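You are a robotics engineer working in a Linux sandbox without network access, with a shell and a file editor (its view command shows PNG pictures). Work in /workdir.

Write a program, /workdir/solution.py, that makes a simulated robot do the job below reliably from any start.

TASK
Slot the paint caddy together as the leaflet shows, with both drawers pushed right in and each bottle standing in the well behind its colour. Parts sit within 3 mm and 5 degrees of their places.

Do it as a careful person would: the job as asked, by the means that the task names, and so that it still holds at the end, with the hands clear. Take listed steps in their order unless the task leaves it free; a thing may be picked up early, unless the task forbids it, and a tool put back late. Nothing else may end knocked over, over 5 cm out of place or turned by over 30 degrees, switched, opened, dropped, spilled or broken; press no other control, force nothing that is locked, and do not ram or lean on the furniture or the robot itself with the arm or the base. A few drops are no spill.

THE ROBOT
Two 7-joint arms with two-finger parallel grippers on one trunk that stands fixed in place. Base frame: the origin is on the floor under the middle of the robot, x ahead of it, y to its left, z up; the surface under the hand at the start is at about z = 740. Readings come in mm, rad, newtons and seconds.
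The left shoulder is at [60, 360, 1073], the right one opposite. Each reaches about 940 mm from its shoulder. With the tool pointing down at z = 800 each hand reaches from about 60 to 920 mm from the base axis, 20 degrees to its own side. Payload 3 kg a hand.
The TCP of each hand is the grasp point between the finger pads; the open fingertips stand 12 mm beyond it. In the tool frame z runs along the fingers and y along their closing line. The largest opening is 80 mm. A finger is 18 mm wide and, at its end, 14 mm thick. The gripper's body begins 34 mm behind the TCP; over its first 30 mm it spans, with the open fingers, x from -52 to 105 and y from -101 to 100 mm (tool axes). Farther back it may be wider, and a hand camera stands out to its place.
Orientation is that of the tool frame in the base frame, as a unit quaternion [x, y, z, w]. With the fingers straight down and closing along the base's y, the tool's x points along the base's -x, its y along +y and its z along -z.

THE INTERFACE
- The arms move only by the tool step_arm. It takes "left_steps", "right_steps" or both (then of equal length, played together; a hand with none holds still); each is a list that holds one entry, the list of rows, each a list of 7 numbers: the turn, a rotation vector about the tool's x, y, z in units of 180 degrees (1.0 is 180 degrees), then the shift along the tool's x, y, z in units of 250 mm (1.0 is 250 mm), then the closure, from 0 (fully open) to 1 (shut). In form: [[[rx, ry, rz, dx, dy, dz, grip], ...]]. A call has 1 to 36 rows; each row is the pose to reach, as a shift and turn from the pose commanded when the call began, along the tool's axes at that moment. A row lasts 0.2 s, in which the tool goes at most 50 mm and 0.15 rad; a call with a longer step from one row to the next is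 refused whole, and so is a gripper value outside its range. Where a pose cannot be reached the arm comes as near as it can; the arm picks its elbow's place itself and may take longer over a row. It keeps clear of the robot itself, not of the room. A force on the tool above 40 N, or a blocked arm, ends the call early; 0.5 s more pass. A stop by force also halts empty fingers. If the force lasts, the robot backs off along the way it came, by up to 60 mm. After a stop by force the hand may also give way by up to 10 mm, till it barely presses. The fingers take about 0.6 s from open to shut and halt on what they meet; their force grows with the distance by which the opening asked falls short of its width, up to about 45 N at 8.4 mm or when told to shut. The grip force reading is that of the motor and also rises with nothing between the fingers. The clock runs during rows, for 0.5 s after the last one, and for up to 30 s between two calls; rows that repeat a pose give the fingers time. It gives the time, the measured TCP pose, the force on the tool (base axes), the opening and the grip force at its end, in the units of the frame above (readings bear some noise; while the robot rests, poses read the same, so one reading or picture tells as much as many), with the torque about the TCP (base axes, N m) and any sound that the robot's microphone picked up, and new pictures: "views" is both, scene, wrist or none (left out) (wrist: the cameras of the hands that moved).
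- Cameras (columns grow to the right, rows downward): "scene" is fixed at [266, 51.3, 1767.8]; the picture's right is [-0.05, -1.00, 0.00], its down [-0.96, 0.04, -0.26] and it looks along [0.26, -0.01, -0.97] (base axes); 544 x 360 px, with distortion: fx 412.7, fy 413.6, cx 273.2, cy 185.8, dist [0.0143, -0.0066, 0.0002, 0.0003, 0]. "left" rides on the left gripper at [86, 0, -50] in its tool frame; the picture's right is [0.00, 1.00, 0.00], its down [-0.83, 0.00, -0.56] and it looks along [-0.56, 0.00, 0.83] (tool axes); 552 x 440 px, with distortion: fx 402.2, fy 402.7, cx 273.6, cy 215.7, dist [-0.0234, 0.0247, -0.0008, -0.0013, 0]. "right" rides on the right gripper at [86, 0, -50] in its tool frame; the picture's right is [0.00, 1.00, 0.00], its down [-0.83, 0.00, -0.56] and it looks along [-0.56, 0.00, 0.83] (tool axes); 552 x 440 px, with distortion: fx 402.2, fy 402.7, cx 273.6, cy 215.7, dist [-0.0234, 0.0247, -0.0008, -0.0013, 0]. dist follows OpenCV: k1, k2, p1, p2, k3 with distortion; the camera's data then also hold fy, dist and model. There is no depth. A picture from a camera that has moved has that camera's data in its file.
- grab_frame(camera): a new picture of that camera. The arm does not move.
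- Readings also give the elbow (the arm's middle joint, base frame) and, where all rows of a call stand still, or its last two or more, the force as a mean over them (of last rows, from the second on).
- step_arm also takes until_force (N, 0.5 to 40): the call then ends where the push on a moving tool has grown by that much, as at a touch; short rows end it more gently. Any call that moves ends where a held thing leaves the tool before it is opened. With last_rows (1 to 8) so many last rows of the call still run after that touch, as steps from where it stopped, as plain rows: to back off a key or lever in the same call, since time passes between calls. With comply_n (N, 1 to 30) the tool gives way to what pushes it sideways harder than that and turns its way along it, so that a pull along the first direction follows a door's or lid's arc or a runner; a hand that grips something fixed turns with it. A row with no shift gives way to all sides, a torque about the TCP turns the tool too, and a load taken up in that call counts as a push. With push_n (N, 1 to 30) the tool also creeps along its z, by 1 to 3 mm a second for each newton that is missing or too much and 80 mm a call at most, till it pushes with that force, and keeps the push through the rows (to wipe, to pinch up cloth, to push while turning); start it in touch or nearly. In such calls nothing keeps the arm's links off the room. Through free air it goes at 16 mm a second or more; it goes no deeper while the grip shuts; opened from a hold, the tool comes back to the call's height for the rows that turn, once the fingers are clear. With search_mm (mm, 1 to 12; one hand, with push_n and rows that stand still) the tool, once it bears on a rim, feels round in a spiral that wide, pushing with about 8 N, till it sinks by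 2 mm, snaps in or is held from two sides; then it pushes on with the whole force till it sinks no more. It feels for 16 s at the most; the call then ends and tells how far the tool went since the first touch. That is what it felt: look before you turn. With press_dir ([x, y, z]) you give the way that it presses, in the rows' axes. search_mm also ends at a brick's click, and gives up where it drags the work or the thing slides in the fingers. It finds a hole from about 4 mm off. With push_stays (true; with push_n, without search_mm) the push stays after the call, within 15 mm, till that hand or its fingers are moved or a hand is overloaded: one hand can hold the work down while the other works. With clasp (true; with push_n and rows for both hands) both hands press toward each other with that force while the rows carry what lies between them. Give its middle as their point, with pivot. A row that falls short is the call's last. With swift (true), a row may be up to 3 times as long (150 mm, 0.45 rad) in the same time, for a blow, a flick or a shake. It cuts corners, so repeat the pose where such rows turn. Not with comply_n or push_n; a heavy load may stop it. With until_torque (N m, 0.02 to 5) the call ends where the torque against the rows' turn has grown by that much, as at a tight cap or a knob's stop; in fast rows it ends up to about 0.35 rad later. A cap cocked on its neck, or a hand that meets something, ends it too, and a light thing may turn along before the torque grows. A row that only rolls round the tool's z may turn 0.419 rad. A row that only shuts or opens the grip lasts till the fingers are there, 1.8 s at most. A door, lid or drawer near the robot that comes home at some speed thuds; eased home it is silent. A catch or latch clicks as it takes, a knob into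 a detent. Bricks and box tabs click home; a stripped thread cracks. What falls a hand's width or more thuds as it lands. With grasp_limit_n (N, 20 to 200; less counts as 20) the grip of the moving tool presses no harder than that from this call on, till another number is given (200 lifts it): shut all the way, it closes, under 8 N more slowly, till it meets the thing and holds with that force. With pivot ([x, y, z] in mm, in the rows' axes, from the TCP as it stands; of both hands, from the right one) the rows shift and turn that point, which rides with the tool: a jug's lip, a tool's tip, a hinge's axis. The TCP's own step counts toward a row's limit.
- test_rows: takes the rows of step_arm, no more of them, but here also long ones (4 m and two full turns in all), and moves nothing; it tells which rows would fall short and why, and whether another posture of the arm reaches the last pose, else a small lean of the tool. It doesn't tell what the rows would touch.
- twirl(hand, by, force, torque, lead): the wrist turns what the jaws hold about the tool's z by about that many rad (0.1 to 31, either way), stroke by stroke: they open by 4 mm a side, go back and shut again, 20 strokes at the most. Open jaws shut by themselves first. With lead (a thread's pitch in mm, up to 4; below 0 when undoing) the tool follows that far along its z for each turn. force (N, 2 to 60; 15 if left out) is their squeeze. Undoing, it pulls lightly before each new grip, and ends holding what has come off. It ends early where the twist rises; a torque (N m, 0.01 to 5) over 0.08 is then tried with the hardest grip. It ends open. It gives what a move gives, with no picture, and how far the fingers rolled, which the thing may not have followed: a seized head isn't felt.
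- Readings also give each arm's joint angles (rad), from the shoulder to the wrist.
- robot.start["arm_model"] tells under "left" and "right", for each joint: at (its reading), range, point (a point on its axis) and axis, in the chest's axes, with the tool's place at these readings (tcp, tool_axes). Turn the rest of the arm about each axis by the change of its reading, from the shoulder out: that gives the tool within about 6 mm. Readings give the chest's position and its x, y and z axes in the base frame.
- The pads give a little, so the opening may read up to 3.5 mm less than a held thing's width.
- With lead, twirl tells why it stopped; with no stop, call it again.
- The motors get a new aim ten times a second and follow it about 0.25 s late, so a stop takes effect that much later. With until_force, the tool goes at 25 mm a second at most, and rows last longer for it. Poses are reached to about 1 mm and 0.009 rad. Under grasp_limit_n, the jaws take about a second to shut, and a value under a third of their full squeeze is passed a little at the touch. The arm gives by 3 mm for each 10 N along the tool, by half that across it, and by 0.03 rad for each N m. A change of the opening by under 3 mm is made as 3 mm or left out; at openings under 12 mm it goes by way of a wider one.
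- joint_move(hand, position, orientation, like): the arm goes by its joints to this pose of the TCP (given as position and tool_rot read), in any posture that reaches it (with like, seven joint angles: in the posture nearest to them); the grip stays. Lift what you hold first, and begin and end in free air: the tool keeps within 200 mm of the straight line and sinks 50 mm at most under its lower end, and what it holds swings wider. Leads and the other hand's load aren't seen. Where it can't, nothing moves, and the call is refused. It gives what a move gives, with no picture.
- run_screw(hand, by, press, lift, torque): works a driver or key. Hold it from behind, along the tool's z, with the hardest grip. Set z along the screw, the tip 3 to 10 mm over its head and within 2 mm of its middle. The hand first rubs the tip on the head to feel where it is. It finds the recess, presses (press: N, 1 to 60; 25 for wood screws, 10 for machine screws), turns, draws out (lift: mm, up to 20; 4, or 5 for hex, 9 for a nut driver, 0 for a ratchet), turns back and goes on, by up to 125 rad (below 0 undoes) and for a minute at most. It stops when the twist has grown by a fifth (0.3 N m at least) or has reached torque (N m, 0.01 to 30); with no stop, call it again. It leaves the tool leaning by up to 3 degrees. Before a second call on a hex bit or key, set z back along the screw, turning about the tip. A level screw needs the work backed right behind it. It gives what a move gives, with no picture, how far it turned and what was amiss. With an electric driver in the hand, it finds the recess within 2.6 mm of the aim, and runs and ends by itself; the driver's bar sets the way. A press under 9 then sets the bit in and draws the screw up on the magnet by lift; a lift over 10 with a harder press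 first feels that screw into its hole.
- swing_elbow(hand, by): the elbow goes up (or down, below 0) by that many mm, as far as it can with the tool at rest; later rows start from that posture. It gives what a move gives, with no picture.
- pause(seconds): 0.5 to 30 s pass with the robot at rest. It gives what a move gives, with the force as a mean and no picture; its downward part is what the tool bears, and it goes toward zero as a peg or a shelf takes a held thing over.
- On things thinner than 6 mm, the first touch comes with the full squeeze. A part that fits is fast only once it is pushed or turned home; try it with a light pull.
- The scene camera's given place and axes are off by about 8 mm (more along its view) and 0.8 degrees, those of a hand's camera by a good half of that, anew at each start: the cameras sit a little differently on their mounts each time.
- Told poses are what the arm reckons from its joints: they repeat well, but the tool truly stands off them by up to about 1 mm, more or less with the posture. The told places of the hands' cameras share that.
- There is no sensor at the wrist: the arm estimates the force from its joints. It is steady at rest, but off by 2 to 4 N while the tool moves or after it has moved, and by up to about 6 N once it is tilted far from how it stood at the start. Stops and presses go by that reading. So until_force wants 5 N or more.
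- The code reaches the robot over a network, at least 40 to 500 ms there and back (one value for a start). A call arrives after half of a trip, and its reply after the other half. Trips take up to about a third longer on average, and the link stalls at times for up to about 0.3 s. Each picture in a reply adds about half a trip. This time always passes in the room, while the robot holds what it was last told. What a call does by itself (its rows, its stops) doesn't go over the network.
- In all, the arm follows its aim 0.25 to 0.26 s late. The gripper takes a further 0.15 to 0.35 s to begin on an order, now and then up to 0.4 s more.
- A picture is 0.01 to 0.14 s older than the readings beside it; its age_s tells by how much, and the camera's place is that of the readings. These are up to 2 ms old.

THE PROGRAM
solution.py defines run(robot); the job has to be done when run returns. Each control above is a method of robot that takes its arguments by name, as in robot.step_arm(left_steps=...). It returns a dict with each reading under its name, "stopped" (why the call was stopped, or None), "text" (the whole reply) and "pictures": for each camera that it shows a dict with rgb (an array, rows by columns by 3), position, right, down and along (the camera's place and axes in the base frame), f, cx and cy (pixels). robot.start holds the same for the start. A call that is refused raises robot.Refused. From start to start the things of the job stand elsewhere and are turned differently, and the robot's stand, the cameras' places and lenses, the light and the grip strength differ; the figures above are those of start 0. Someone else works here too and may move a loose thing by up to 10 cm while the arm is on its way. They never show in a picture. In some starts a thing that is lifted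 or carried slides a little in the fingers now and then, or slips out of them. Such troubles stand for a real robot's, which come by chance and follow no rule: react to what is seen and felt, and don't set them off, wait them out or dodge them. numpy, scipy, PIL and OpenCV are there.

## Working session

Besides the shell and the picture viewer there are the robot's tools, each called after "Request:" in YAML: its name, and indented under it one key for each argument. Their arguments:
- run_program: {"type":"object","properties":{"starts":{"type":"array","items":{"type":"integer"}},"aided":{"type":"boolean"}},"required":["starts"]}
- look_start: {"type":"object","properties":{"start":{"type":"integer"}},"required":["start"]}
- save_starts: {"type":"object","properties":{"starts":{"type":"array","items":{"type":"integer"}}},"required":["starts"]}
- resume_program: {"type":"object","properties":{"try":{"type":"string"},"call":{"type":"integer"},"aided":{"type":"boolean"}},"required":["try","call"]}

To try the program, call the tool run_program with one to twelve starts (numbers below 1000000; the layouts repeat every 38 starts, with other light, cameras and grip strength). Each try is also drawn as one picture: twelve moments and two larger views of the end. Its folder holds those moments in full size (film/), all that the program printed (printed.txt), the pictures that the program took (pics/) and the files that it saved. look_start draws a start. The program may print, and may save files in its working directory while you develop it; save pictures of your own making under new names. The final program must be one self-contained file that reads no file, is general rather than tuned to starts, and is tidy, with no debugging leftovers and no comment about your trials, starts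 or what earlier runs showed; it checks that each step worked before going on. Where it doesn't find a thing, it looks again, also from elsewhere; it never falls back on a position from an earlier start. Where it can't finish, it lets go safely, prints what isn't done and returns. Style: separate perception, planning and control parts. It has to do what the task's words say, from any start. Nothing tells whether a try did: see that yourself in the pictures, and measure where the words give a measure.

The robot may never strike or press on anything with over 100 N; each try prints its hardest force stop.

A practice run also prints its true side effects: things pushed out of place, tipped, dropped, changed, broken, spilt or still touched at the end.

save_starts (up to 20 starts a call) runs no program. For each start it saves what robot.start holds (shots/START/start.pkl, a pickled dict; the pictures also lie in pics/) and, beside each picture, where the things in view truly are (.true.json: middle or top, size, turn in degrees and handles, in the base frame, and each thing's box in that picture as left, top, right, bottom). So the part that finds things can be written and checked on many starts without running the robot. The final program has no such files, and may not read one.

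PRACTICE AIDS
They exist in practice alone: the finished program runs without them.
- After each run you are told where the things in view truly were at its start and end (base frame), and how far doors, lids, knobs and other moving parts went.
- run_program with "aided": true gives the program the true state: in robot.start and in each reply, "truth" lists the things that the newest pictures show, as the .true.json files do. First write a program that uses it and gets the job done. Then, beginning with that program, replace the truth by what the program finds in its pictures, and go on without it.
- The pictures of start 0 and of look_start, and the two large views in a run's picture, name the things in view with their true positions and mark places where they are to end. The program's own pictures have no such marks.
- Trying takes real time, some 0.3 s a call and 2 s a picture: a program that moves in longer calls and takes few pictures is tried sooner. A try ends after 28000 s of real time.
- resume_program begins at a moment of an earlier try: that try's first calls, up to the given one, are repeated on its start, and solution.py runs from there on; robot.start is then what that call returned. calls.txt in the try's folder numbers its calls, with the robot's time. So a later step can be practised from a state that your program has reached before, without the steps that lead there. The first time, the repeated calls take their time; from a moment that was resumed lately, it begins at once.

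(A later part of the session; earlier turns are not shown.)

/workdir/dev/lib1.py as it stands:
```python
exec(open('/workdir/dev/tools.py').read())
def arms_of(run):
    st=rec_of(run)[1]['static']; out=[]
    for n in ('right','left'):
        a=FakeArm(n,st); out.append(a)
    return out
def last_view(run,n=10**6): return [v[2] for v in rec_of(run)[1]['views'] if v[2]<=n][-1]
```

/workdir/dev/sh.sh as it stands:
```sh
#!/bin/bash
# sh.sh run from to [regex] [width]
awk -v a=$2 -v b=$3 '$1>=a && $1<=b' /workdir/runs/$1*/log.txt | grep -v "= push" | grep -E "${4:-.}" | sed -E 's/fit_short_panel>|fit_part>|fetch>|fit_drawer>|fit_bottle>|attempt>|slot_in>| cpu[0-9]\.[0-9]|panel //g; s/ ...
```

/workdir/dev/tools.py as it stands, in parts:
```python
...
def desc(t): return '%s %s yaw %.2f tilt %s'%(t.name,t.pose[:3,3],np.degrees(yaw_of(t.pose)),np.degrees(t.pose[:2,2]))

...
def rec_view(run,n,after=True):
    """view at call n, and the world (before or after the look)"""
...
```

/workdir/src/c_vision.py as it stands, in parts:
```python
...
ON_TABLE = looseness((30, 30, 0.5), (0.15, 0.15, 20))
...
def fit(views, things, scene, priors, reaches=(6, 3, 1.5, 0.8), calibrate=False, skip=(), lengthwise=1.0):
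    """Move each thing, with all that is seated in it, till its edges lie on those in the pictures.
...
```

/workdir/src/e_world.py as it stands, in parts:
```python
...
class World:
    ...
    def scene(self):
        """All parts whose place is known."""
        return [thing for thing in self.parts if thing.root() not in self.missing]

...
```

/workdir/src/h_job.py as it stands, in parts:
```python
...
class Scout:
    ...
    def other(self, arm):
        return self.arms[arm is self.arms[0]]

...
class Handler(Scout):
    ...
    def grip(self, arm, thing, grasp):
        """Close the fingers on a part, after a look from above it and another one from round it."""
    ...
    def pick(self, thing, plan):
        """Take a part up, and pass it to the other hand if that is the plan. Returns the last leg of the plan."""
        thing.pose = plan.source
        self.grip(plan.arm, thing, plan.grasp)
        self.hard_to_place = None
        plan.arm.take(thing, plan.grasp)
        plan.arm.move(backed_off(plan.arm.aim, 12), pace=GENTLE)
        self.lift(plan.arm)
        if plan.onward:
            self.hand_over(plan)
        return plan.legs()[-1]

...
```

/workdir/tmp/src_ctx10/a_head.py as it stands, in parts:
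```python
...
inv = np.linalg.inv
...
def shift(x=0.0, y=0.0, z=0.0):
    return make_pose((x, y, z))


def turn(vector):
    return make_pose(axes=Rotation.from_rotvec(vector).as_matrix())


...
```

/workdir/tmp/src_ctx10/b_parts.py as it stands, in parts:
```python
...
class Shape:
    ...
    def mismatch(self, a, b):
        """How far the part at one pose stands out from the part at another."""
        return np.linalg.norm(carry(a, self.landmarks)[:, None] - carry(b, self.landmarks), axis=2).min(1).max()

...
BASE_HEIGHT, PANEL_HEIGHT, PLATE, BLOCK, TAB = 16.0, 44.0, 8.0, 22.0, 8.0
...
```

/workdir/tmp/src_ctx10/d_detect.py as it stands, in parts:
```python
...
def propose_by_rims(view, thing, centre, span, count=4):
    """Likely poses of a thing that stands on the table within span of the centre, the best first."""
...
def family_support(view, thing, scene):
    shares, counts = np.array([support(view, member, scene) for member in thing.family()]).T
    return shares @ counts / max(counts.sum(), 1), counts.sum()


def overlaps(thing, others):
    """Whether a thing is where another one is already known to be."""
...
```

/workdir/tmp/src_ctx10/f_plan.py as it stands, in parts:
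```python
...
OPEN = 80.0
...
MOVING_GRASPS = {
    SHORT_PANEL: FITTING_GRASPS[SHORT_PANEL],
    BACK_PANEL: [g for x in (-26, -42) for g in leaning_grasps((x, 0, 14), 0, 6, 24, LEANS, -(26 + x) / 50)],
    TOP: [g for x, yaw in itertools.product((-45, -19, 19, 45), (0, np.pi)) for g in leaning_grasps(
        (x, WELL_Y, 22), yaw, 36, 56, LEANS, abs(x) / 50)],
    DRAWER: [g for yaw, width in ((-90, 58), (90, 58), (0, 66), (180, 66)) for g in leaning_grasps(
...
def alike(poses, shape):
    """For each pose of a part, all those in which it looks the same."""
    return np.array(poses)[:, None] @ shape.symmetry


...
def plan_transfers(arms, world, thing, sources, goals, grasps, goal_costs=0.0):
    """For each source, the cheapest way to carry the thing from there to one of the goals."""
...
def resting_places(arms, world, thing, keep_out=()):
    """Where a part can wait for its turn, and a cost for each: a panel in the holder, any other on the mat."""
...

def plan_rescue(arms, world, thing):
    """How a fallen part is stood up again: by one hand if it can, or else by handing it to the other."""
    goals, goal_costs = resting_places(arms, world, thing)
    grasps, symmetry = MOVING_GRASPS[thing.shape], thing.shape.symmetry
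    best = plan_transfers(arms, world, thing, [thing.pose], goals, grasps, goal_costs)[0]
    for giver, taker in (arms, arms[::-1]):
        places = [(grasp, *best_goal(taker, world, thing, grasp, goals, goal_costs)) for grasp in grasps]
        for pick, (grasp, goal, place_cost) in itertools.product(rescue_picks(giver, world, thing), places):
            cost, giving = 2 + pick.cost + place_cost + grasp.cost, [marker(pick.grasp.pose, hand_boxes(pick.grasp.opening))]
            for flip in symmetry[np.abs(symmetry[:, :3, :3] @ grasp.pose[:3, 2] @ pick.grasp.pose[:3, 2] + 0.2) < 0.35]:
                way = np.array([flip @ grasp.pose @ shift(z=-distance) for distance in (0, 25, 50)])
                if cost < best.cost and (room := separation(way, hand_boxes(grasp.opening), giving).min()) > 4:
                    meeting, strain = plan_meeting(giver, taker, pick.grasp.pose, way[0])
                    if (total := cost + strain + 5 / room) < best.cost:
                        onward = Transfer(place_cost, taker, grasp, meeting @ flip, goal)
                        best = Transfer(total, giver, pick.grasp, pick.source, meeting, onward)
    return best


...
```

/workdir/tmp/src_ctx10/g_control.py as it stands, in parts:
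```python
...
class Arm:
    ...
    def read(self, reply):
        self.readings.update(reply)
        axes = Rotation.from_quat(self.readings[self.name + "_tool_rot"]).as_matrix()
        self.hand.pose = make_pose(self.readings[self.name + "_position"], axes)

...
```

View /workdir/tmp/a.png

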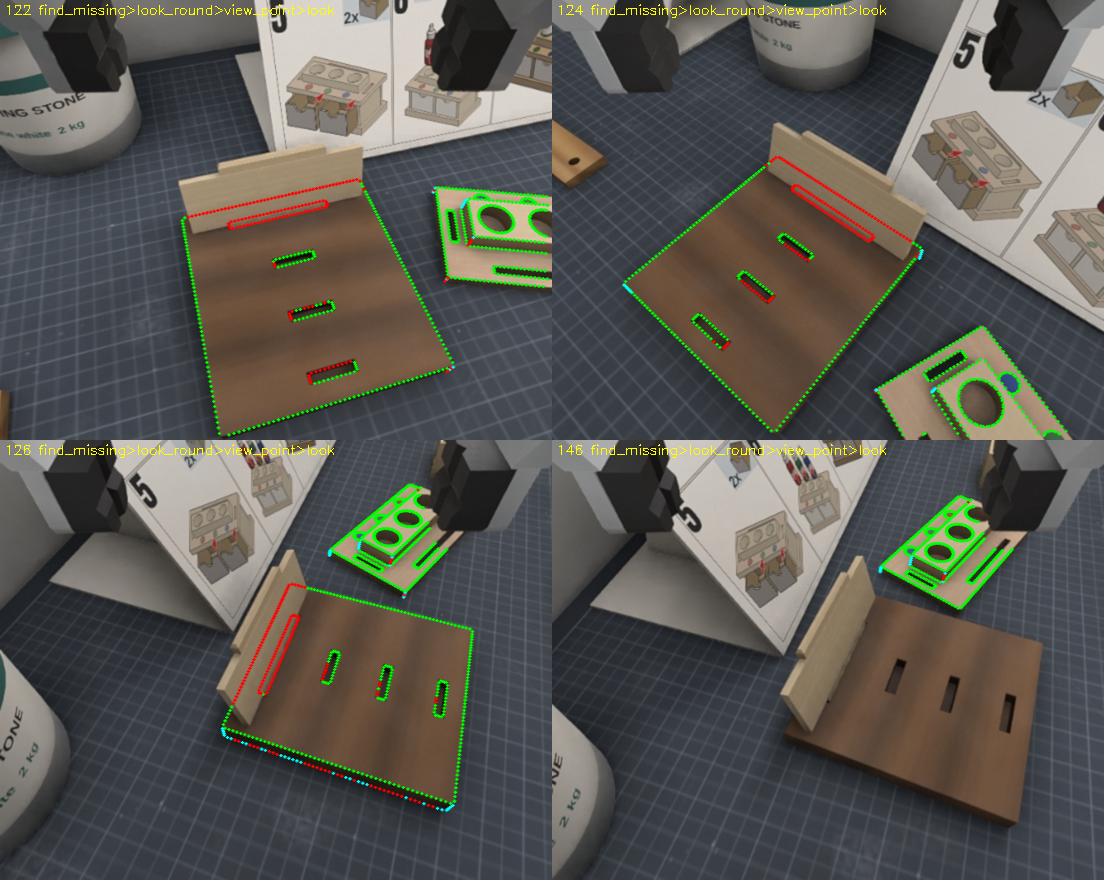

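```bash
cd /workdir && cat src/d_detect.py; sed -n 140,194p src/b_parts.py
```

```text
COLOURS = ("red", "green", "blue")
SEARCH_CELL = 1.5
SEARCH_DIRECTIONS = 16
SPACE_CELL = 4.0
RANDOM = np.random.default_rng(0)


def rim_maps(view, low, shape, z):
    """For each direction, how much each cell of a level plane looks like the rim of a lit, pale face."""
    key = (tuple(low), shape, z)
    if key not in view.memo:
        rows, columns = np.mgrid[:shape[0], :shape[1]] * SEARCH_CELL
        pixels = view.project(np.dstack([low[0] + rows, low[1] + columns, np.full(shape, z)]))
        blur = 0.4 * SEARCH_CELL * view.focal[0] / max(view.eye[2] - z, 60)
        image = np.log(view.sample(cv2.GaussianBlur(view.rgb[..., 0], (0, 0), blur), pixels) + 8)
        pale = cv2.dilate(view.sample(view.mask("pale"), pixels), np.ones((3, 3))) * view.in_frame(pixels)
        slope = np.dstack([cv2.Sobel(image, cv2.CV_32F, *order) for order in ((0, 1), (1, 0))]) / 8
        strength = np.clip(np.linalg.norm(slope, axis=2) / 0.08, 0, 1) * pale
        angles = np.arange(SEARCH_DIRECTIONS) * 2 * np.pi / SEARCH_DIRECTIONS
        agree = np.maximum(unit(slope) @ np.array([np.cos(angles), np.sin(angles)]), 0) ** 4
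        view.memo[key] = [np.ascontiguousarray(cv2.dilate(np.float32(strength * agree[..., k]), np.ones((3, 3)))[::2, ::2])
                          for k in range(SEARCH_DIRECTIONS)]
    return view.memo[key]


def rim_template(thing):
    """Points on the rims that a thing and its seated parts show from above, and the way into each face."""
    eye = 1e6 * Z
    members = [(member.shape, shift(z=TABLE) @ inv(thing.pose) @ member.pose) for member in thing.family()]
    rims = []
    for shape, pose in members:
        points, _, inward = shape.edges(carry(inv(pose), eye), pose[2, :3])
        rims.append(np.c_[carry(pose, points), inward @ pose[:3, :3].T][inward.any(1)])
    rims = np.vstack(rims)
    for shape, pose in members:
        above = carry(inv(pose), rims[:, :3] + 0.3 * rims[:, 3:] + 0.1 * Z)
        rims = rims[~rays_blocked(above, carry(inv(pose), eye), shape.hiding)]
    return rims[np.linspace(0, len(rims) - 1, min(len(rims), 90)).astype(int)]


def propose_by_rims(view, thing, centre, span, count=4):
    """Likely poses of a thing that stands on the table within span of the centre, the best first."""
    rims = rim_template(thing)
    radius = np.linalg.norm(rims[:, :2], axis=1).max()
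    step, border = 2 * SEARCH_CELL, 42
    size = 2 * int(span / step) + 1
    low = np.round(centre[:2]) - (size // 2 + border) * step
    maps = [rim_maps(view, low, (2 * (size + 2 * border),) * 2, round(z)) for z in rims[:, 2]]
    best, best_yaw = np.zeros((2, size, size), np.float32)
    for yaw in np.linspace(0, 2 * np.pi, int(1.3 * radius) + 10, endpoint=False):
        spin = turn(Z * yaw)
        cells = np.round(carry(spin, rims[:, :3])[:, :2] / step).astype(int) + border
        directions = np.round((np.arctan2(rims[:, 4], rims[:, 3]) + yaw) * SEARCH_DIRECTIONS / (2 * np.pi)).astype(int)
        total = np.zeros((size, size), np.float32)
        for level, (row, column), direction in zip(maps, cells, directions):
            total += level[direction % SEARCH_DIRECTIONS][row:row + size, column:column + size]
        best_yaw[total > best] = yaw
        best = np.maximum(best, total)
    peaks = np.argwhere((best == ndimage.maximum_filter(best, 9)) & (best > 0.4 * len(rims)))
    peaks = sorted(peaks, key=lambda cell: -best[tuple(cell)])[:count]
    return [flat_pose(*(low + (cell + border) * step), best_yaw[tuple(cell)] + flip) for cell in peaks for flip in (0, np.pi)]


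def bottle_match(view, colour, pose, offsets):
    """How well the picture's colours fit a bottle at this pose, shifted by each of the offsets."""
    eye = carry(inv(pose), view.eye)
    toward = unit(eye * (1, 1, 0))
    across = np.cross(Z, toward)
    own, white = view.mask(colour), view.mask("white")
    bands = [(own, ((12, 6, 0), (12, 12, 0), (12, 38, 0), (12, 43, 0), (10.5, 49, 0.5))),
             (white, ((9, 57, 0), (9, 61, 0), (7, 65.5, 1.3), (4.3, 72, 0.1), (1.5, 78, 9))),
             (np.maximum(own, white), ((12, 20, 0), (12, 30, 0)))]
    scores = []
    for image, rings in bands:
        spokes = [np.cos(a) * toward + np.sin(a) * across for a in (-0.8, 0, 0.8)]
        points = np.array([r * spoke + z * Z for r, z, _ in rings for spoke in spokes])
        normals = unit([spoke + slope * Z for _, _, slope in rings for spoke in spokes])
        weights = np.maximum((normals * unit(eye - points)).sum(1), 0.01)
        pixels = view.project(carry(pose, points) + offsets[:, None])
        scores.append((view.sample(image, pixels) * view.in_frame(pixels, 0)) @ weights / weights.sum())
    beside = np.array([side * 16 * across + z * Z for side in (-1, 1) for z in (6, 25, 42)])
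    outside = 1 - view.sample(own, view.project(carry(pose, beside) + offsets[:, None])).mean(1)
    return np.sqrt(scores[0] * scores[1]) * (0.7 + 0.3 * scores[2]) * outside


def propose_bottles(view, thing, centre, span, count=3):
    """Likely poses of a standing bottle, from the patches of its colour."""
    _, _, stats, middles = cv2.connectedComponentsWithStats(view.mask(thing.colour).astype(np.uint8))
    grid = np.array([(x, y, 0) for x in range(-36, 37, 3) for y in range(-36, 37, 3)], float)
    found = []
    for pixel in middles[1:][stats[1:, cv2.CC_STAT_AREA] > 20]:
        pose = flat_pose(*view.on_level(pixel, TABLE + 30)[:2], 0)
        if np.abs(pose[:2, 3] - centre[:2]).max() < span + 30:
            scores = bottle_match(view, thing.colour, pose, grid)
            found.append((scores.max(), shift(*grid[scores > scores.max() - 0.01].mean(0)) @ pose))
    return [pose for score, pose in sorted(found, key=lambda f: -f[0])[:count] if score > 0.5]


def patch(view, image, thing, points, scene):
    """The mean of a picture at those of a thing's points that are in sight, or None."""
    points = carry(thing.pose, points)
    seen = view.sees(points, scene)
    return view.sample(image, view.project(points[seen])[None])[0].mean(0) if seen.sum() >= 2 else None


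def bottle_colour(view, bottle, scene):
    """The share of a bottle's visible body, above and below the label, that has its colour."""
    points = np.vstack([np.c_[circle(12, sides=12), np.full(12, z)] for z in (6, 12, 38, 43)])
    facing = (points * (1, 1, 0) / 12 * unit(carry(inv(bottle.pose), view.eye) - points)).sum(1) > 0.2
    share = patch(view, view.mask(bottle.colour), bottle, points[facing], scene) if facing.any() else None
    return 1.0 if share is None else share


def dot_colours(view, top, scene):
    """The colour of the dot before each well, or None where it is hidden or is none of the three."""
    colours = []
    for x in WELL_X:
        points = np.c_[circle(2.5, x, DOT_Y, 6), np.full(6, PLATE)]
        red, blue, _ = tint if (tint := patch(view, view.tint, top, points, scene)) is not None else (0.2, -0.2, 0)
        colours.append("red" if red > 0.5 else "blue" if blue > 0.05 and red < 0 else "green" if red < -0.08 else None)
    return colours


def drawer_attitude(views, drawer, scene):
    """Of the poses with a drawer's outline, the one whose open side and white front the views bear out best."""
    band = np.array([(x, 0, z) for x in (-29, 29) for z in (8, 21, 34)] + [(x, 0, z) for x in (-27.5, 27.5) for z in (0, 42)])
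    front = np.vstack([band - 31.5 * Y, [(x, -33, z) for x in (-15, 15) for z in (12, 26)]])
    before, merits = drawer.pose, np.array([0.06, 0, 0, 0])
    poses = [before @ shift(z=21) @ turn(np.pi * axis) @ shift(z=-21) for axis in (0 * X, X, Y, Z)]
    for (k, drawer.pose), view in itertools.product(enumerate(poses), views):
        edges = agreement(view, drawer, scene)[0]
        wood, *ends = (patch(view, view.tint, drawer, points, scene) for points in (band, front, front * (1, -1, 1)))
        white = [0 if wood is None or end is None else (wood - end) @ (1, -1, 0) for end in ends]
        merits[k] += (2 * edges.sum() - len(edges)) / 250 + white[0] - white[1]
    drawer.pose = before
    return poses[merits.argmax()]


def looks_right(view, thing, scene):
    """Tests that tell a part from those with a like outline, and its front from its back."""
    def tint(points):
        return patch(view, view.tint, thing, np.array(points, float), scene)

    kind = thing.shape.kind
    if kind == "bottle":
        return bottle_match(view, thing.colour, thing.pose, np.zeros((1, 3)))[0] > 0.6
    if kind == "drawer" and thing.upright:
        front, back = (tint([(x, y, 42) for x in (-24, -20, -16, 16, 20, 24)]) for y in (-31.5, 31.5))
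        white = front is not None and back is not None and (back - front) @ (1, -1, 0) > 0.04
        return white and np.allclose(drawer_attitude([view], thing, scene), thing.pose)
    if kind == "base" and not thing.children:
        slot, board = (tint([(x, y, BASE_HEIGHT) for y in (-12, -4, 4)]) for x in (0, 12))
        return slot is not None and board is not None and board[2] - slot[2] > 0.3
    return True


def family_support(view, thing, scene):
    shares, counts = np.array([support(view, member, scene) for member in thing.family()]).T
    return shares @ counts / max(counts.sum(), 1), counts.sum()


def overlaps(thing, others):
    """Whether a thing is where another one is already known to be."""
    for other in others:
        near = carry(inv(other.pose) @ thing.pose, thing.shape.boxes[0].mean(0))
        low, high = other.shape.corners.min(0), other.shape.corners.max(0)
        if other.root() is not thing and ((near > low - 1) & (near < high + 1)).all():
            return True
    return False


def detect(view, thing, others, centre, span):
    """Search a view for a thing that stands on the table. It gets the pose found, or keeps its own."""
    before, scene = thing.pose, others + thing.family()
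    best = (0.0, before)
    for pose in (propose_bottles if thing.shape is BOTTLE else propose_by_rims)(view, thing, centre, span):
        thing.pose = pose
        fit([view], [thing], scene, [ON_TABLE if view.mount.error.any() else ROUGHLY_ON_TABLE], (4, 2.5, 1.5, 0.8))
        share, count = family_support(view, thing, scene)
        enough = count >= (20 if thing.shape is BOTTLE else 0.6 * len(rim_template(thing)))
        if enough and share > best[0] and not overlaps(thing, others) and looks_right(view, thing, scene):
            best = (share, thing.pose)
    found = best[0] > (0.5 if thing.shape is BOTTLE else 0.7)
    thing.pose = best[1] if found else before
    return found


def silhouette(view, things):
    image = np.zeros(view.rgb.shape[:2], np.uint8)
    for thing in things:
        for points in carry(thing.pose, thing.shape.corners).reshape(-1, 8, 3):
            cv2.fillConvexPoly(image, cv2.convexHull(view.project(points).round().astype(np.int32)), 1)
    return cv2.dilate(image, np.ones((5, 5)))


def evidence(views, colour, grid, others, room):
    """For each point of a grid in space, how much the views speak for something unknown of this colour there."""
    total = np.zeros(grid.shape[:-1])
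    for view in views:
        pixels, ground = view.project(grid), view.eye + (grid - view.eye) * (TABLE - view.eye[2]) / (grid - view.eye)[..., 2:]
        known = silhouette(view, [other for other in others if other.shape is not HOLDER and colour == "birch"])
        explained = (view.sample(known, pixels) > 0) | (room(ground) < 4)
        seen = np.array([view.sees(points.reshape(-1, 3), others) for points in grid]).reshape(total.shape)
        total += seen * np.where(view.sample(view.mask(colour), pixels) > 0.5, np.where(explained, 0.2, 1), -2)
    for other in others:
        local = carry(inv(other.pose), grid)
        for low, high in other.shape.boxes:
            total[((local > low + 2) & (local < high - 2)).all(-1)] = -2
    return np.where(room(grid) < 4, np.minimum(total, 0), total)


def propose_in_space(views, thing, others, centre, room, count=16):
    """Likely poses, in any attitude, of a thing near the centre: those that best fill its colour in all views."""
    low = np.r_[centre[:2] - 160, TABLE - SPACE_CELL]
    grid = low + SPACE_CELL * np.moveaxis(np.indices((81, 81, 38)), 0, -1)
    others = [other for other in others if np.linalg.norm(other.pose[:2, 3] - centre[:2]) < 330]
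    field = evidence(views, thing.colour or "birch", grid, others, room)
    if thing.shape is BOTTLE:
        layers = [(field, np.array([(*p, z) for p in circle(7, sides=4) for z in (3, 11, 39, 45)])),
                  (evidence(views, "white", grid, others, room), np.outer((25, 57, 63, 73), Z))]
    else:
        layers = [(field, thing.shape.filling()), (-0.6 * np.maximum(field, 0), thing.shape.girdle())]
    middle = (thing.shape.corners.min(0) + thing.shape.corners.max(0)) / 2

    def scores(places, attitudes):
        total = -0.02 * places[:, 2]
        for values, points in layers:
            cells = ((points - middle) @ attitudes.as_matrix().swapaxes(1, 2) + places[:, None] - low) / SPACE_CELL
            total += ndimage.map_coordinates(values, cells.reshape(-1, 3).T, order=1, cval=-4).reshape(len(places), -1).mean(1)
        return total

    likely = ndimage.gaussian_filter(np.maximum(field, 0) ** 2, 2).ravel().argsort()[-2500:]
    places, attitudes = np.tile(grid.reshape(-1, 3)[likely], (16, 1)), Rotation.random(16 * len(likely), RANDOM)
    for spread in np.geomspace(1, 0.1, 30):
        # At first the best of all guesses are kept, and then the best of each one's variations.
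        merits = scores(places, attitudes)
        best = merits.argsort()[-150:] if spread == 1 else merits.reshape(150, -1).argmax(1) + 12 * np.arange(150)
        steps = spread * RANDOM.normal(size=(150 * 12, 6)) * (np.arange(150 * 12) % 12 > 0)[:, None]
        places = places[best.repeat(12)] + 5 * steps[:, :3]
        attitudes = Rotation.from_rotvec(0.2 * steps[:, 3:]) * attitudes[best.repeat(12)]
    poses = []
    for k in 12 * np.argsort(-merits[best]):
        pose = make_pose(places[k], attitudes[k].as_matrix()) @ shift(*-middle)
        if len(poses) < count and all(thing.shape.mismatch(pose, other) > 4 + len(poses) for other in poses):
            poses.append(pose)
    return poses


def detect_in_space(views, thing, others, guesses):
    """Try guesses at the pose of a thing that may have fallen anyhow. It gets the pose found, or keeps its own."""
    before, scene = thing.pose, others + [thing]
    best = (0.0, before)
    for pose, flip in itertools.product([before, *guesses], spins(2 if thing.shape is TOP else 1)):
        thing.pose = pose @ flip
        fit(views, [thing], scene, [ANYHOW], (5, 3, 2, 1.2, 0.8))
        if thing.shape is DRAWER:
            thing.pose = drawer_attitude(views, thing, scene)
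            fit(views, [thing], scene, [ANYHOW], (2, 1.2, 0.8))
        shares, counts = np.array([support(view, thing, scene) for view in views]).T
        share = shares @ counts / (counts.sum() + 15)
        if share > best[0] and not overlaps(thing, others) and any(looks_right(view, thing, scene) for view in views):
            best = (share, thing.pose)
    found = best[0] > (0.5 if thing.shape is BOTTLE else 0.62)
    thing.pose = best[1] if found else before
    return found


def likeliest_spot(views, thing, others, room):
    """Where on the table the views show the most of a thing's colour that nothing known explains."""
    grid = (FLOOR_PLAN + 12 * Z)[:, :, None]
    field = ndimage.gaussian_filter(np.maximum(evidence(views, thing.colour or "birch", grid, others, room), 0), 3)
    return FLOOR_PLAN.reshape(-1, 3)[field.argmax()]


def leaflet_pose(x, y, yaw):
    return flat_pose(x, y, yaw) @ turn(-X * LEAFLET_LEAN)


def detect_leaflet(views, leaflet):
    """Find the lower edge of the leaflet: the long straight border where the mat gives way to white card."""
    xs, ys = np.arange(600, 1150, 3.0), np.arange(-420, 421, 3.0)
    ground = np.dstack([*np.meshgrid(xs, ys, indexing="ij"), np.full((len(xs), len(ys)), TABLE)])
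    border = np.zeros(ground.shape[:2], np.float32)
    for view in views:
        before, behind = view.project(ground - 4 * X), view.project(ground + 4 * X)
        edge = view.sample(view.mask("mat"), before) * view.sample(view.mask("white"), behind)
        border = np.maximum(border, edge * view.in_frame(behind))
    best = (0.0, None)
    for slope in np.linspace(-0.2, 0.2, 41):
        sheared = np.array([np.roll(border[:, k], -round(slope * y / 3)) for k, y in enumerate(ys)]).T
        scores = ndimage.uniform_filter(sheared, (2, 140), mode="constant")
        row, column = np.unravel_index(scores.argmax(), scores.shape)
        if scores[row, column] > best[0]:
            best = (scores[row, column], leaflet_pose(xs[row] + slope * ys[column], ys[column], -np.pi / 2 - slope))
    if best[0] > 0.35:
        leaflet.pose = best[1]
    return best[0] > 0.35


    shape.add_prism(rectangle(114, 36, 0, WELL_Y), PLATE, BLOCK, on_face=True)
    for x in WELL_X:
        shape.add_rim(circle(12.8, x, WELL_Y)[::-1], BLOCK, 15)
        shape.add_rim(circle(6.4, x, DOT_Y, 12)[::-1], PLATE, 1)
    return shape


def panel_shape(kind, length, tab):
    """A panel about its middle: x along it, y through it, z from one bevelled tab to the other."""
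    shape = Shape(kind, [box(length, 6, PANEL_HEIGHT), box(tab, 6, 60)])
    shape.hiding = shape.boxes - [[[0]], [[2]]] * np.array([-Z, Z])
    shape.symmetry = np.vstack([spins(2), spins(2) @ turn(X * np.pi)])
    side = [(tab / 2, -28), (tab / 2, -22), (length / 2, -22), (length / 2, 22), (tab / 2, 22), (tab / 2, 28)]
    shape.add_prism(np.vstack([side, -np.array(side)]), -3, 3, axes=np.array([X, Z, -Y]))
    shape.samples = shape.samples[np.abs(shape.samples[:, 2]) < 27.9]
    for face, end in itertools.product((-Y, Y), (-Z, Z)):
        middle = 3 * face + 28 * end
        shape.add_edge(middle - tab / 2 * X, middle + tab / 2 * X, (0.8 * face + 0.6 * end, face), (20, 20))
    return shape


def drawer_shape():
    """An open box; its white, notched front is toward -y."""
    walls = [box((26 * s, 29 * s), 66, (0, 42)) for s in (-1, 1)] + [box(58, (30, 33), (0, 42))]
    shape = Shape("drawer", walls + [box(58, (-33, -30), (0, 42)), box(58, 66, (0, 3))])
    shape.add_prism(rectangle(58, 66), 0, 42)
    shape.add_rim(rectangle(52, 60)[::-1], 42, 39)
    x, y, z = shape.samples[:, :3].T
    shape.samples = shape.samples[~((np.abs(x) < 13) & (y < -29) & (z > 41))]
    return shape


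def holder_shape():
    shape = Shape("holder", [box(150, 160, (0, BASE_HEIGHT))])
    shape.add_prism(rectangle(150, 160), 0, BASE_HEIGHT)
    for y, length in zip(HOLDER_Y, (30.5, 30.5, 30.5, 80.5)):
        shape.add_rim(rectangle(length, 6.5, 0, y)[::-1], BASE_HEIGHT, 8)
    return shape


def leaflet_shape(ends=(-450, 450)):
    """The leaflet as a leaning wall: z runs up it from its lower edge, and it is read from -y."""
    return Shape("leaflet", [box(ends, (-6, 200), (0, 300))])


LEAFLET_LEAN, LEAFLET_WIDTH = rad(25), 422.0
BASE = slotted_board("base", [box(150, 86, (0, BASE_HEIGHT))], BASE_HEIGHT, SLOT_X)
TOP, DRAWER, HOLDER, BOTTLE = top_shape(), drawer_shape(), holder_shape(), Bottle()
SHORT_PANEL, BACK_PANEL = panel_shape("panel", 66, 30), panel_shape("panel", 138, 80)
CADDY = Shape("caddy", [box(150, 86, (0, TOP_LEVEL + PLATE)), box(114, (WELL_Y - 18, WELL_Y + 18), (TOP_LEVEL, 146))])

# The places for each kind of part, in the frame of what carries it.
PLACES = {
    BASE: {SHORT_PANEL: [shift(x, SLOT_Y, PANEL_LEVEL) @ turn(Z * np.pi / 2) for x in SLOT_X],
           BACK_PANEL: [shift(0, BACK_SLOT_Y, PANEL_LEVEL)],
```

```bash
cd /workdir && bash dev/sh.sh 042_start104 141 176 "LOOK|SPACE|=====" 170; cat > dev/e55.py <<'EOF'
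exec(open('/workdir/dev/lib1.py').read())
for n in map(int,sys.argv[2:]):
    v,w=rec_view(sys.argv[1],n); t=w.holder
    print(n,[x.name for x in w.missing],t.pose[:3,3],[c.name for c in t.children])
    for pose in propose_by_rims(v,t,t.pose[:3,3],130):
        b=t.pose; t.pose=pose; sc=w.scene()+[t]; fit([v],[t],sc,[ON_TABLE],(4,2.5,1.5,.8)); print('   ',desc(t),np.round(family_support(v,t,sc),2),overlaps(t,w.scene())); t.pose=b
EOF
python dev/e55.py 042_start104 142 146 | cut -c1-120
```

```text
 142 246.8 l LOOK take_stock>find_missing>look_round>view_point top:0.1/0.1 missing ['back panel', 'holder']
 144 249.4 l LOOK take_stock>find_missing>look_round>view_point top:0.3/0.1 missing ['back panel', 'holder']
 146 253.3 l LOOK take_stock>find_missing>look_round>view_point top:0.6/0.1 missing ['back panel', 'holder']
 146 253.3 SPACE holder MISSING [770.26 143.03 740. ] tilt 0.0
 146 253.3 SPACE back fallen [838.13 122.29 777.59] tilt 162.0
 146 253.3 SPACE holder MISSING [770.26 143.03 740. ] tilt 0.0
 148 260.1 l LOOK take_stock>find_missing>look_round>view_point top:0.3/0.0 base:0.5/0.1 back panel:0.4/0.1 holder:FOUND[767. 129.] 
 150 263.5 l LOOK take_stock>find_missing>look_round>view_point holder:0.7/0.1 top:0.2/0.0 base:0.1/0.0 green bottle:0.3/0.0 back panel:0.1/0.1 
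 152 268.7 l LOOK take_stock>find_missing>look_round>view_point holder:0.9/0.3 top:0.3/0.1 base:0.9/0.1 green bottle:0.6/0.0 back panel:0.2/0.1 
 155 273.2 l LOOK review>take_stock>push>expect holder:0.9/0.1 top:0.4/0.1 base:1.0/0.1 back panel:0.3/0.2 
 162 287.7 l LOOK take_stock>find_missing>look_round>view_point top:0.9/0.1 missing ['back panel', 'holder']
 164 290.2 l LOOK take_stock>find_missing>look_round>view_point top:0.2/0.1 missing ['back panel', 'holder']
 166 294.2 l LOOK take_stock>find_missing>look_round>view_point top:0.6/0.0 drawer:0.2/0.1 missing ['back panel', 'holder']
 166 294.2 SPACE holder MISSING [766.48 128.64 740. ] tilt 0.0
 166 294.2 SPACE back fallen [835.75 102.29 777.6 ] tilt 162.0
 166 294.2 SPACE holder MISSING [766.48 128.64 740. ] tilt 0.0
 168 301.1 l LOOK take_stock>find_missing>look_round>view_point top:0.3/0.0 base:1.0/0.1 back panel:0.3/0.0 holder:FOUND[766. 115.] 
 170 304.5 l LOOK take_stock>find_missing>look_round>view_point holder:0.8/0.1 top:0.4/0.1 base:0.5/0.1 green bottle:0.3/0.0 back panel:0.2/0.1 
 172 309.7 l LOOK take_stock>find_missing>look_round>view_point holder:1.1/0.3 top:0.5/0.1 base:0.9/0.2 green bottle:0.5/0.0 back panel:0.4/0.1 
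 174 314.1 l LOOK review>view_front>view_point holder:1.8/0.1 top:1.3/0.1 base:1.6/0.1 drawer:0.5/0.1 drawer:0.6/0.1 green bottle:0.6/0.0 back panel:1.2/0.1 
 174 314.1 ===== fit_part
 174 314.1 ===== recover
 176 316.3 l LOOK review>view_front>view_point holder:0.4/0.1 top:0.3/0.0 base:0.3/0.1 drawer:0.1/0.0 drawer:0.2/0.1 green bottle:0.2/0.0 back panel:0.2/0.1 
 176 316.3 ===== fit_part
 176 316.3 ===== recover
142 ['panel holder', 'back panel'] [770.26 143.03 740.  ] []
    panel holder [767.34 128.84 738.82] yaw -94.46 tilt [-0.04 -0.07] [  0.67 335.  ] False
    panel holder [767.34 128.84 738.82] yaw 85.54 tilt [-0.04 -0.07] [  0.65 335.  ] False
    panel holder [726.08 132.08 738.86] yaw 85.52 tilt [ 0.01 -0.07] [  0.6 217. ] False
    panel holder [726.08 132.08 738.86] yaw -94.49 tilt [ 0.   -0.07] [  0.51 251.  ] False
    panel holder [808.5  125.63 738.93] yaw 85.51 tilt [-0.05 -0.06] [  0.3 352. ] False
    panel holder [808.49 125.63 738.93] yaw -94.49 tilt [-0.05 -0.06] [  0.32 352.  ] False
146 ['panel holder', 'back panel'] [770.26 143.03 740.  ] []
    panel holder [767.27 128.89 739.3 ] yaw -94.46 tilt [ 0.   -0.26] [  0.66 352.  ] False
    panel holder [767.25 128.88 739.27] yaw 85.54 tilt [-0.01 -0.26] [  0.66 352.  ] False
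    panel holder [725.9  132.01 739.1 ] yaw 85.52 tilt [ 0.   -0.23] [  0.44 352.  ] False
    panel holder [725.87 132.03 739.14] yaw -94.47 tilt [ 0.01 -0.23] [  0.41 352.  ] False
    panel holder [808.39 125.85 739.6 ] yaw -94.34 tilt [-0.13 -0.23] [  0.41 352.  ] False
    panel holder [808.27 125.75 739.4 ] yaw 85.59 tilt [-0.11 -0.22] [  0.36 352.  ] False
    panel holder [788.32 127.4  739.55] yaw -94.37 tilt [-0.1  -0.27] [  0.36 352.  ] False
    panel holder [788.32 127.4  739.55] yaw 85.63 tilt [-0.1  -0.27] [  0.36 352.  ] False
```

```bash
cd /workdir && python - <<'EOF'
def sub(f,a,b):
    s=open(f).read(); assert s.count(a)==1,(f,a,s.count(a)); open(f,'w').write(s.replace(a,b))
sub('src/f_plan.py','''def plan_rescue(arms, world, thing):
    """How a fallen part is stood up again: by one hand if it can, or else by handing it to the other."""
    goals, goal_costs = resting_places(arms, world, thing)
    grasps, symmetry = MOVING_GRASPS[thing.shape], thing.shape.symmetry
    best = plan_transfers(arms, world, thing, [thing.pose], goals, grasps, goal_costs)[0]
''','''def rightings(thing):
    """For a panel that leans on its tab: poses that closing fingers can tip it to, and the wider grasps that this takes."""
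    pose, foot = max(alike([thing.pose], thing.shape)[0], key=lambda p: p[2, 2]), shift(z=-(PANEL_HEIGHT + TAB) / 2)
    for share in (0.5, 1.0) if thing.shape.kind == "panel" and pose[2, 2] > 0.8 else ():
        tipped = pose @ foot @ turn(-X * share * np.arctan2(pose[2, 1], pose[2, 2])) @ inv(foot)
        sway = thing.shape.mismatch(pose, tipped)
        yield tipped, [replace(g, opening=min(18 + 2 * sway, OPEN), cost=g.cost + 1 + sway / 20) for g in MOVING_GRASPS[thing.shape]]


def plan_rescue(arms, world, thing):
    """How a fallen part is stood up again: by one hand if it can, or else by handing it to the other."""
    goals, goal_costs = resting_places(arms, world, thing)
    grasps, symmetry = MOVING_GRASPS[thing.shape], thing.shape.symmetry
    best = min((plan_transfers(arms, world, thing, [source], goals, ways, goal_costs)[0]
                for source, ways in [(thing.pose, grasps), *rightings(thing)]), key=lambda plan: plan.cost)
''')
sub('src/h_job.py','''        thing.pose = plan.source
        self.grip(plan.arm, thing, plan.grasp)
        self.hard_to_place = None
''','''        as_taken = inv(thing.pose) @ plan.source  # to the alike pose that suits, or to where the fingers will tip it
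        self.grip(plan.arm, thing, replace(plan.grasp, pose=as_taken @ plan.grasp.pose))
        thing.pose, self.hard_to_place = thing.pose @ as_taken, None
''')
EOF
cat dev/e42.py | head -30; cat dev/build.py; grep -n "def pick" -B2 -A14 dev/*.py | head -60
```

```text
exec(open('/workdir/dev/tools.py').read())
import pickle,time
st=pickle.load(open(glob.glob('/workdir/shots/*/start.pkl')[0],'rb'))
arms=[Arm(None,n,dict(st)) for n in('right','left')]
def world_at(run,n):
    path,rec=rec_of(run); s=rec['states'][n]
    w=World(); hands=[a.hand for a in arms]; allp=w.parts+hands
    for t,(p,loc,ch) in zip(allp,s['parts']): t.parent=None if p is None else allp[p]; t.children=[allp[c] for c in ch]; t.local=loc
    for t,f in zip(allp,s.get('fallen',[])): t.fallen=f
    w.site=s.get('site'); w.missing=[allp[k] for k in s['missing']]; w.bare=np.unpackbits(s['bare'])[:w.bare.size].reshape(w.bare.shape).astype(bool)
    w.leaflet.pose=s['leaf'][0]; w.leaflet.shape=leaflet_shape(tuple(s['leaf'][1])); w.dot_votes=s['votes']
    return w
if __name__=='__main__' and len(sys.argv)>2:
  for n in sys.argv[2:]:
    w=world_at(sys.argv[1],int(n))
    print([(t.name,t.pose[:3,3].round().tolist(),round(np.degrees(yaw_of(t.pose)))) for t in w.standing()])
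    for t in [t for t in w.standing() if t.fallen]:
        print(t.name,t.pose.round(2)[:3].tolist())
        for a in arms: print(a.name,[round(p.cost,1) for p in rescue_picks(a,w,t)])
        t0=time.time(); print('rescue',plan_rescue(arms,w,t).cost,time.time()-t0)
        t0=time.time(); d=plan_drag(arms,w,t,lambda:rescue_cost(arms,w,t)); print('drag',d.cost,d.way,time.time()-t0)
        t0=time.time(); d=plan_drag(arms,w,w.base,lambda:rescue_cost(arms,w,t)); print('drag base',d.cost,d.way,time.time()-t0)
        print('sep',separation(t.pose[None],t.shape.boxes,w.obstacles(t)).round(1))
# build.py [run call [extra.py]] : dev build, optionally resuming
import sys,glob,pickle,base64,zlib
src=''.join(open(f).read() for f in sorted(glob.glob('/workdir/src/*.py'))); hooks=open('/workdir/dev/hooks.py').read()
a=[x for x in sys.argv[1:] if not x.endswith('.py')]; extra=''.join(open(x).read() for x in sys.argv[1:] if x.endswith('.py'))
if a:
    rec=pickle.load(open(glob.glob(f'/workdir/runs/{a[0]}*')[0]+'/rec.pkl','rb')); n=int(a[1]); enc=lambda o:base64.b64encode(zlib.compress(pickle.dumps(o)))
    st=rec['states'].get(n) or [v[13] for v in rec['views'] if v[2]==n][0]
    hooks=hooks.replace('RESUME = None',f'RESUME = ({n},{enc(st)},{enc(rec["static"])})')
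open('/workdir/solution.py','w').write(src+hooks+extra)
```

```bash
cd /workdir && sed -i 's/rescue_cost(arms,w,t)/rescue_cost(arms,w,[t],t)/g' dev/e42.py && python - <<'EOF'
import pickle
r=pickle.load(open('/workdir/runs/042_start104/rec.pkl','rb')); print([k for k in r['states'] if 110<k<135])
EOF
python dev/e42.py 042_start104 126 | cut -c1-250; grep -n "" runs/042_start104/calls.txt | sed -n 114,128p | cut -c1-120
```

```text
[117, 126]
[('panel holder', [770.0, 143.0, 738.0], -90), ('top', [761.0, -49.0, 740.0], 68), ('base', [563.0, 20.0, 740.0], -90), ('drawer', [566.0, -163.0, 740.0], 87), ('drawer', [720.0, -199.0, 740.0], -90), ('red bottle', [778.0, -324.0, 740.0], -1), ('gre
back panel [[0.0, 0.95, -0.32, 841.46], [1.0, -0.0, 0.0, 142.44], [0.0, -0.32, -0.95, 777.74]]
right []
left []
rescue 4.484360760409013 0.08293557167053223
drag 6.895612628362335 [ -0.03 -20.     0.  ] 0.7243742942810059
drag base 5.173052950967425 [20.    0.06  0.  ] 1.0575103759765625
sep [[ -6.2  65.  223.7 230.2 244.1 386.8 256.7 367.7 237.7 237.7 237.7  44.1]]
114:114 192.7 s grab_frame
115:115 194.2 s step_arm
116:116 195.4 s step_arm
117:117 196.8 s step_arm
118:118 198.2 s step_arm
119:119 200.0 s step_arm
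120:120 201.1 s swing_elbow
121:121 204.3 s step_arm
122:122 204.3 s grab_frame
123:123 206.7 s step_arm
124:124 206.7 s grab_frame
125:125 210.4 s step_arm
126:126 210.5 s grab_frame
127:127 216.5 s step_arm
128:128 218.2 s step_arm
```

```bash
cd /workdir && python dev/build.py 042_start104 126
```

```text
(no output)
```

Request:
resume_program:
  try: "042_start104"
  call: 126
  aided: true

```text
start 104: the program ran to its end; ended at 746 s after 309 calls; force stops 0; side effects: none; picture: runs/043_start104/film.png
truly, at the start (base frame, mm): slotted caddy base middle [577.0, 23.0, 748.0], turned 119.0 degrees; short upright panel middle [707.0, 143.0, 778.0], turned -90.0 degrees; short upright panel middle [749.0, 143.0, 778.0], turned -90.0 degrees; short upright panel middle [791.0, 143.0, 778.0], turned -90.0 degrees; long back panel middle [833.0, 143.0, 778.0], turned -90.0 degrees; caddy top middle [761.0, -49.0, 751.0], turned 68.0 degrees; small caddy drawer middle [566.0, -163.0, 761.0], turned 87.0 degrees; small caddy drawer middle [720.0, -199.0, 761.0], turned -90.0 degrees; sealed red wash middle [778.0, -326.0, 779.0], turned 6.0 degrees; sealed green wash middle [560.0, 182.0, 779.0], turned -6.0 degrees; sealed blue wash middle [615.0, -307.0, 779.0], turned -176.0 degrees; panel holder middle [770.0, 143.0, 748.0], turned -90.0 degrees; clamp bar middle [730.0, 425.0, 745.0], turned -87.0 degrees; paint caddy leaflet middle [976.0, -81.0, 873.0], turned -90.0 degrees; pink mould half middle [630.0, 460.0, 749.0], turned -97.0 degrees; sealed casting stone tub middle [1000.0, 305.0, 813.0], turned -98.0 degrees
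truly, at the end (base frame, mm): slotted caddy base middle [567.0, 20.0, 748.0], turned -89.0 degrees; short upright panel middle [562.0, 86.0, 778.0], turned 1.0 degrees; long back panel middle [600.0, 21.0, 778.0], turned -89.0 degrees; caddy top middle [567.0, 21.0, 812.0], turned -89.0 degrees; sealed red wash middle [563.0, 59.0, 849.0], turned 99.0 degrees; sealed green wash middle [563.0, 20.0, 848.0], turned 100.0 degrees; sealed blue wash middle [565.0, -18.0, 849.0], turned 138.0 degrees; model barrel middle [525.0, -665.0, 752.0], turned -90.0 degrees; figurine middle [615.0, -655.0, 753.0], turned -75.0 degrees
first drawer: the drawer has slipped out of the fingers
second drawer: the drawer has slipped out of the fingers
green bottle: the green bottle has slipped out of the fingers
The caddy is put together.
```

```bash
cd /workdir && bash dev/sh.sh 043_start104 126 160 . 170; python dev/st.py 043
```

```text
 126 0.0 ===== fit_part
 126 0.0 ===== park
 126 0.0 PICK back 4.5 l w6 lean 15>15 tcp [-26. 0. 16.]
 127 212.0 l park>pick>grip>set_opening 2 [800.9, 235.3, 963.1] F [-2, 0, 0] w 53.9
 128 213.7 l grip>travel>go>move 6 [833.6, 168.7, 859.0] F [-2, 1, 0] w 53.9
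 129 213.7 l LOOK park>pick>grip>expect holder:1.8/0.4 top:0.4/0.0 drawer:1.3/0.2 red bottle:0.4/0.0 back panel:0.4/0.2 
 130 214.9 l park>pick>grip>move 2 [832.4, 168.3, 844.1] F [-2, 0, -1] w 53.9
 131 218.1 l park>pick>grip>feel 13 [832.5, 167.6, 795.2] F [-2, 1, 2] w 53.9
 132 218.1 l LOOK take_stock>park>pick>grip holder:1.2/0.3 top:0.4/0.0 back panel:0.5/0.3 
 133 220.1 l pick>grip>close_on>set_opening 2 [832.5, 167.6, 795.4] F [-2, 1, 2] w 5.8
 134 221.2 l take_stock>park>pick>move 3 [832.7, 167.7, 807.1] F [-2, 0, 0] w 5.8
 135 223.0 l park>pick>lift>move 6 [833.3, 167.7, 918.0] F [-1, 1, 0] w 5.8
 136 223.9 l hover>travel>go>move 2 [838.9, 167.7, 918.2] F [-1, 1, 0] w 5.8
 137 223.9 l LOOK park>put_down>hover holder:1.5/1.1 top:0.7/0.1 base:1.6/0.5 drawer:0.1/0.2 blue bottle:1.1/0.0 HELD back d=[0.2 0.1 0.83] r=[-0.07 -0.39 0.07] sup=[ 0.8
 138 228.2 l park>put_down>move 12 [838.3, 170.2, 808.6] F [-2, 0, 1] w 5.8
 139 229.2 l put_down>line_up>move 2 [833.1, 170.0, 808.5] F [-2, 0, 0] w 5.8
 140 230.3 l line_up>settle>move 2 [831.9, 170.1, 809.3] F [-2, 0, 0] w 5.8
 141 230.3 l LOOK park>put_down>line_up holder:1.1/0.8 top:0.5/0.0 HELD back d=[ 0.08 -0.02 0.1 ] r=[-0.03 0.02 0.05] sup=[ 0.87 62. ] 
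 142 232.5 l put_down>line_up>move 2 [831.8, 168.7, 808.1] F [-2, 0, 0] w 5.8
 143 233.5 l line_up>settle>move 2 [832.8, 168.5, 808.1] F [-2, 1, 0] w 5.8
 144 233.5 l LOOK park>put_down>line_up holder:0.3/0.1 top:0.2/0.0 HELD back d=[-0.07 -0.2 -0.07] r=[ 0.07 -0.03 0.01] sup=[ 0.92 62. ] 
 145 236.0 l park>put_down>feel 4 [833.2, 168.2, 796.1] F [-2, 2, 3] w 5.8
 146 237.2 l put_down>let_go>set_opening 2 [832.2, 168.3, 794.6] F [-1, 0, 0] w 17.7
 147 238.5 l put_down>lift>move 4 [832.6, 168.5, 858.7] F [-2, 1, -1] w 17.7
 148 238.5 l LOOK take_stock>park>put_down>slot_in holder:0.5/0.3 top:0.2/0.0 
 148 238.5 CONFIRM back True [-0.07 0.09 0.35] [ 0.19 -0.18 0.03] [ 1. 44.]
 148 238.5 PICK back 1.7 l w6 lean 15>15 tcp [-26. 0. 16.]
 149 240.1 l pick>grip>set_opening 2 [832.6, 168.5, 858.5] F [-2, 1, -1] w 23.8
 150 241.1 l grip>travel>go>move 2 [833.3, 168.2, 859.3] F [-2, 1, -1] w 23.8
 151 241.1 l LOOK pick>grip>expect holder:1.1/0.2 top:0.1/0.0 drawer:1.3/1.0 red bottle:1.9/0.0 
 152 242.4 l pick>grip>move 2 [833.4, 167.5, 844.7] F [-3, 0, -2] w 23.8
 153 245.7 l pick>grip>feel 14 [833.2, 167.5, 793.0] F [-2, 0, 1] w 23.8
 154 245.7 l LOOK pick>grip holder:1.2/0.2 top:0.5/0.0 
 155 247.2 l pick>grip>close_on>set_opening 2 [833.2, 167.5, 793.0] F [-2, 0, 1] w 5.5
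 156 248.4 l pick>move 3 [833.1, 167.6, 804.9] F [-1, 0, -1] w 5.5
 157 250.2 l pick>lift>move 6 [833.6, 168.1, 916.4] F [-1, 1, -1] w 5.5
 158 253.1 l hover>travel>go>move 12 [602.2, 47.3, 917.6] F [-2, 1, -1] w 5.5
 159 253.1 l LOOK hover holder:0.9/0.5 top:0.8/0.0 base:1.4/0.5 drawer:0.6/0.7 drawer:0.5/0.1 red bottle:1.4/0.0 HELD back d=[-0.39 0.06 -0.16] r=[-0.01 -0.34 -0.02] sup=
 160 257.5 l move 13 [601.4, 46.2, 805.7] F [-1, 1, 0] w 5.5
043_start104 J1 1.2 J3 1.0 swing 6 jm 4 picks 14 hover 8 lineup 9 feel 6 dr 4 conf F/N 0 0 reach 0 front [-37.5, -37.6]
     195 319.6 SETBACK fetch>pick>lift>move the drawer has slipped out of the fingers
     265 440.2 SETBACK park>pick>lift>move the drawer has slipped out of the fingers
     350 587.0 SETBACK hover>travel>go>move the green bottle has slipped out of the fingers
     358 602.2 SPACE green bottle fallen [533.27 170.08 753.7 ] tilt 92.0
```

```bash
cd /workdir; cat src/a_head.py; cat src/*.py > tmp/final.py; awk 'length>120' tmp/final.py | wc -l; awk 'length>125' tmp/final.py | wc -l; awk '{ if (length>m) m=length } END {print m}' tmp/final.py; python - <<'EOF'
import ast,re
s=open('/workdir/tmp/final.py').read(); t=ast.parse(s)
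names=set()
for n in ast.walk(t):
    if isinstance(n,(ast.FunctionDef,ast.ClassDef)): names.add(n.name)
    if isinstance(n,ast.Name) and isinstance(n.ctx,ast.Store): names.add(n.id)
    if isinstance(n,ast.Attribute) and isinstance(n.ctx,ast.Store): names.add(n.attr)
    if isinstance(n,ast.alias): names.add(n.asname or n.name)
    if isinstance(n,ast.arg): names.add(n.arg)
print([n for n in sorted(names) if len(re.findall(r'\b'+re.escape(n)+r'\b',s))<2])
# per-function unused locals/args
for f in ast.walk(t):
    if isinstance(f,ast.FunctionDef):
        st={n.id for n in ast.walk(f) if isinstance(n,ast.Name) and isinstance(n.ctx,ast.Store)}|{a.arg for a in f.args.args}
        ld={n.id for n in ast.walk(f) if isinstance(n,ast.Name) and isinstance(n.ctx,ast.Load)}
        u=[x for x in st-ld if x not in('_','self')]
        if u: print(f.name,u)
EOF
```

```text
"""Assemble the paint caddy: panels, top, drawers and bottles, in the leaflet's order.

The file has five parts: geometry and part models, perception, planning, control and the job.
Lengths are in mm, angles in rad, and poses are 4 x 4 matrices in the robot's base frame.
"""
import itertools
from collections import Counter
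from dataclasses import dataclass, replace
from functools import partial

import cv2
import numpy as np
from scipy import ndimage
from scipy.spatial.transform import Rotation

# ======================================================================================
# Geometry
# ======================================================================================

TABLE = 740.0
X, Y, Z = np.eye(3)
rad = np.radians
inv = np.linalg.inv


def unit(v):
    v = np.asarray(v, float)
    return v / np.maximum(np.linalg.norm(v, axis=-1, keepdims=True), 1e-9)


def wrap(angle):
    return (angle + np.pi) % (2 * np.pi) - np.pi


def make_pose(position=(0, 0, 0), axes=None):
    pose = np.eye(4)
    pose[:3, 3] = position
    if axes is not None:
        pose[:3, :3] = axes
    return pose


def shift(x=0.0, y=0.0, z=0.0):
    return make_pose((x, y, z))


def turn(vector):
    return make_pose(axes=Rotation.from_rotvec(vector).as_matrix())


def spins(count):
    return np.array([turn(Z * angle) for angle in np.arange(count) * 2 * np.pi / count])


def twist(pose):
    """The rotation vector of a pose."""
    return Rotation.from_matrix(pose[:3, :3]).as_rotvec()


def nudge(six):
    """The pose for a shift (first three numbers) and a rotation vector (last three)."""
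    return shift(*six[:3]) @ turn(six[3:])


def flat_pose(x, y, yaw, z=TABLE):
    return shift(x, y, z) @ turn(Z * yaw)


def yaw_of(pose):
    return np.arctan2(pose[1, 0], pose[0, 0])


def carry(pose, points):
    return np.asarray(points, float) @ pose[:3, :3].T + pose[:3, 3]


def gap(a, b):
    """The distance and the angle between two poses."""
    return np.linalg.norm(a[:3, 3] - b[:3, 3]), np.linalg.norm(twist(inv(a) @ b))


def change(a, b):
    """One measure for both: a turn counts as much as it moves a point 40 mm off its axis."""
    return np.dot(gap(a, b), (1, 40))


def box(x, y, z):
    """A box as its lowest and highest corner; a single number is a size about zero."""
    return np.array([(-s / 2, s / 2) if np.isscalar(s) else sorted(s) for s in (x, y, z)], float).T


def corners(boxes):
    picks = np.array(list(itertools.product((0, 1), repeat=3)))
    return np.concatenate([b[picks, np.arange(3)] for b in boxes])


def rays_blocked(starts, end, boxes):
    """Which of the straight lines from the starts to the end pass through one of the boxes."""
    way = end - starts
    way = np.where(np.abs(way) < 1e-9, 1e-9, way)[:, None]
    a, b = ((boxes[:, k] + inset - starts[:, None]) / way for k, inset in ((0, 0.05), (1, -0.05)))
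    enter, leave = np.minimum(a, b).max(2), np.maximum(a, b).min(2)
    return ((enter < leave) & (leave > 0) & (enter < 1)).any(1)


47
17
136
[]
edges ['up']
```

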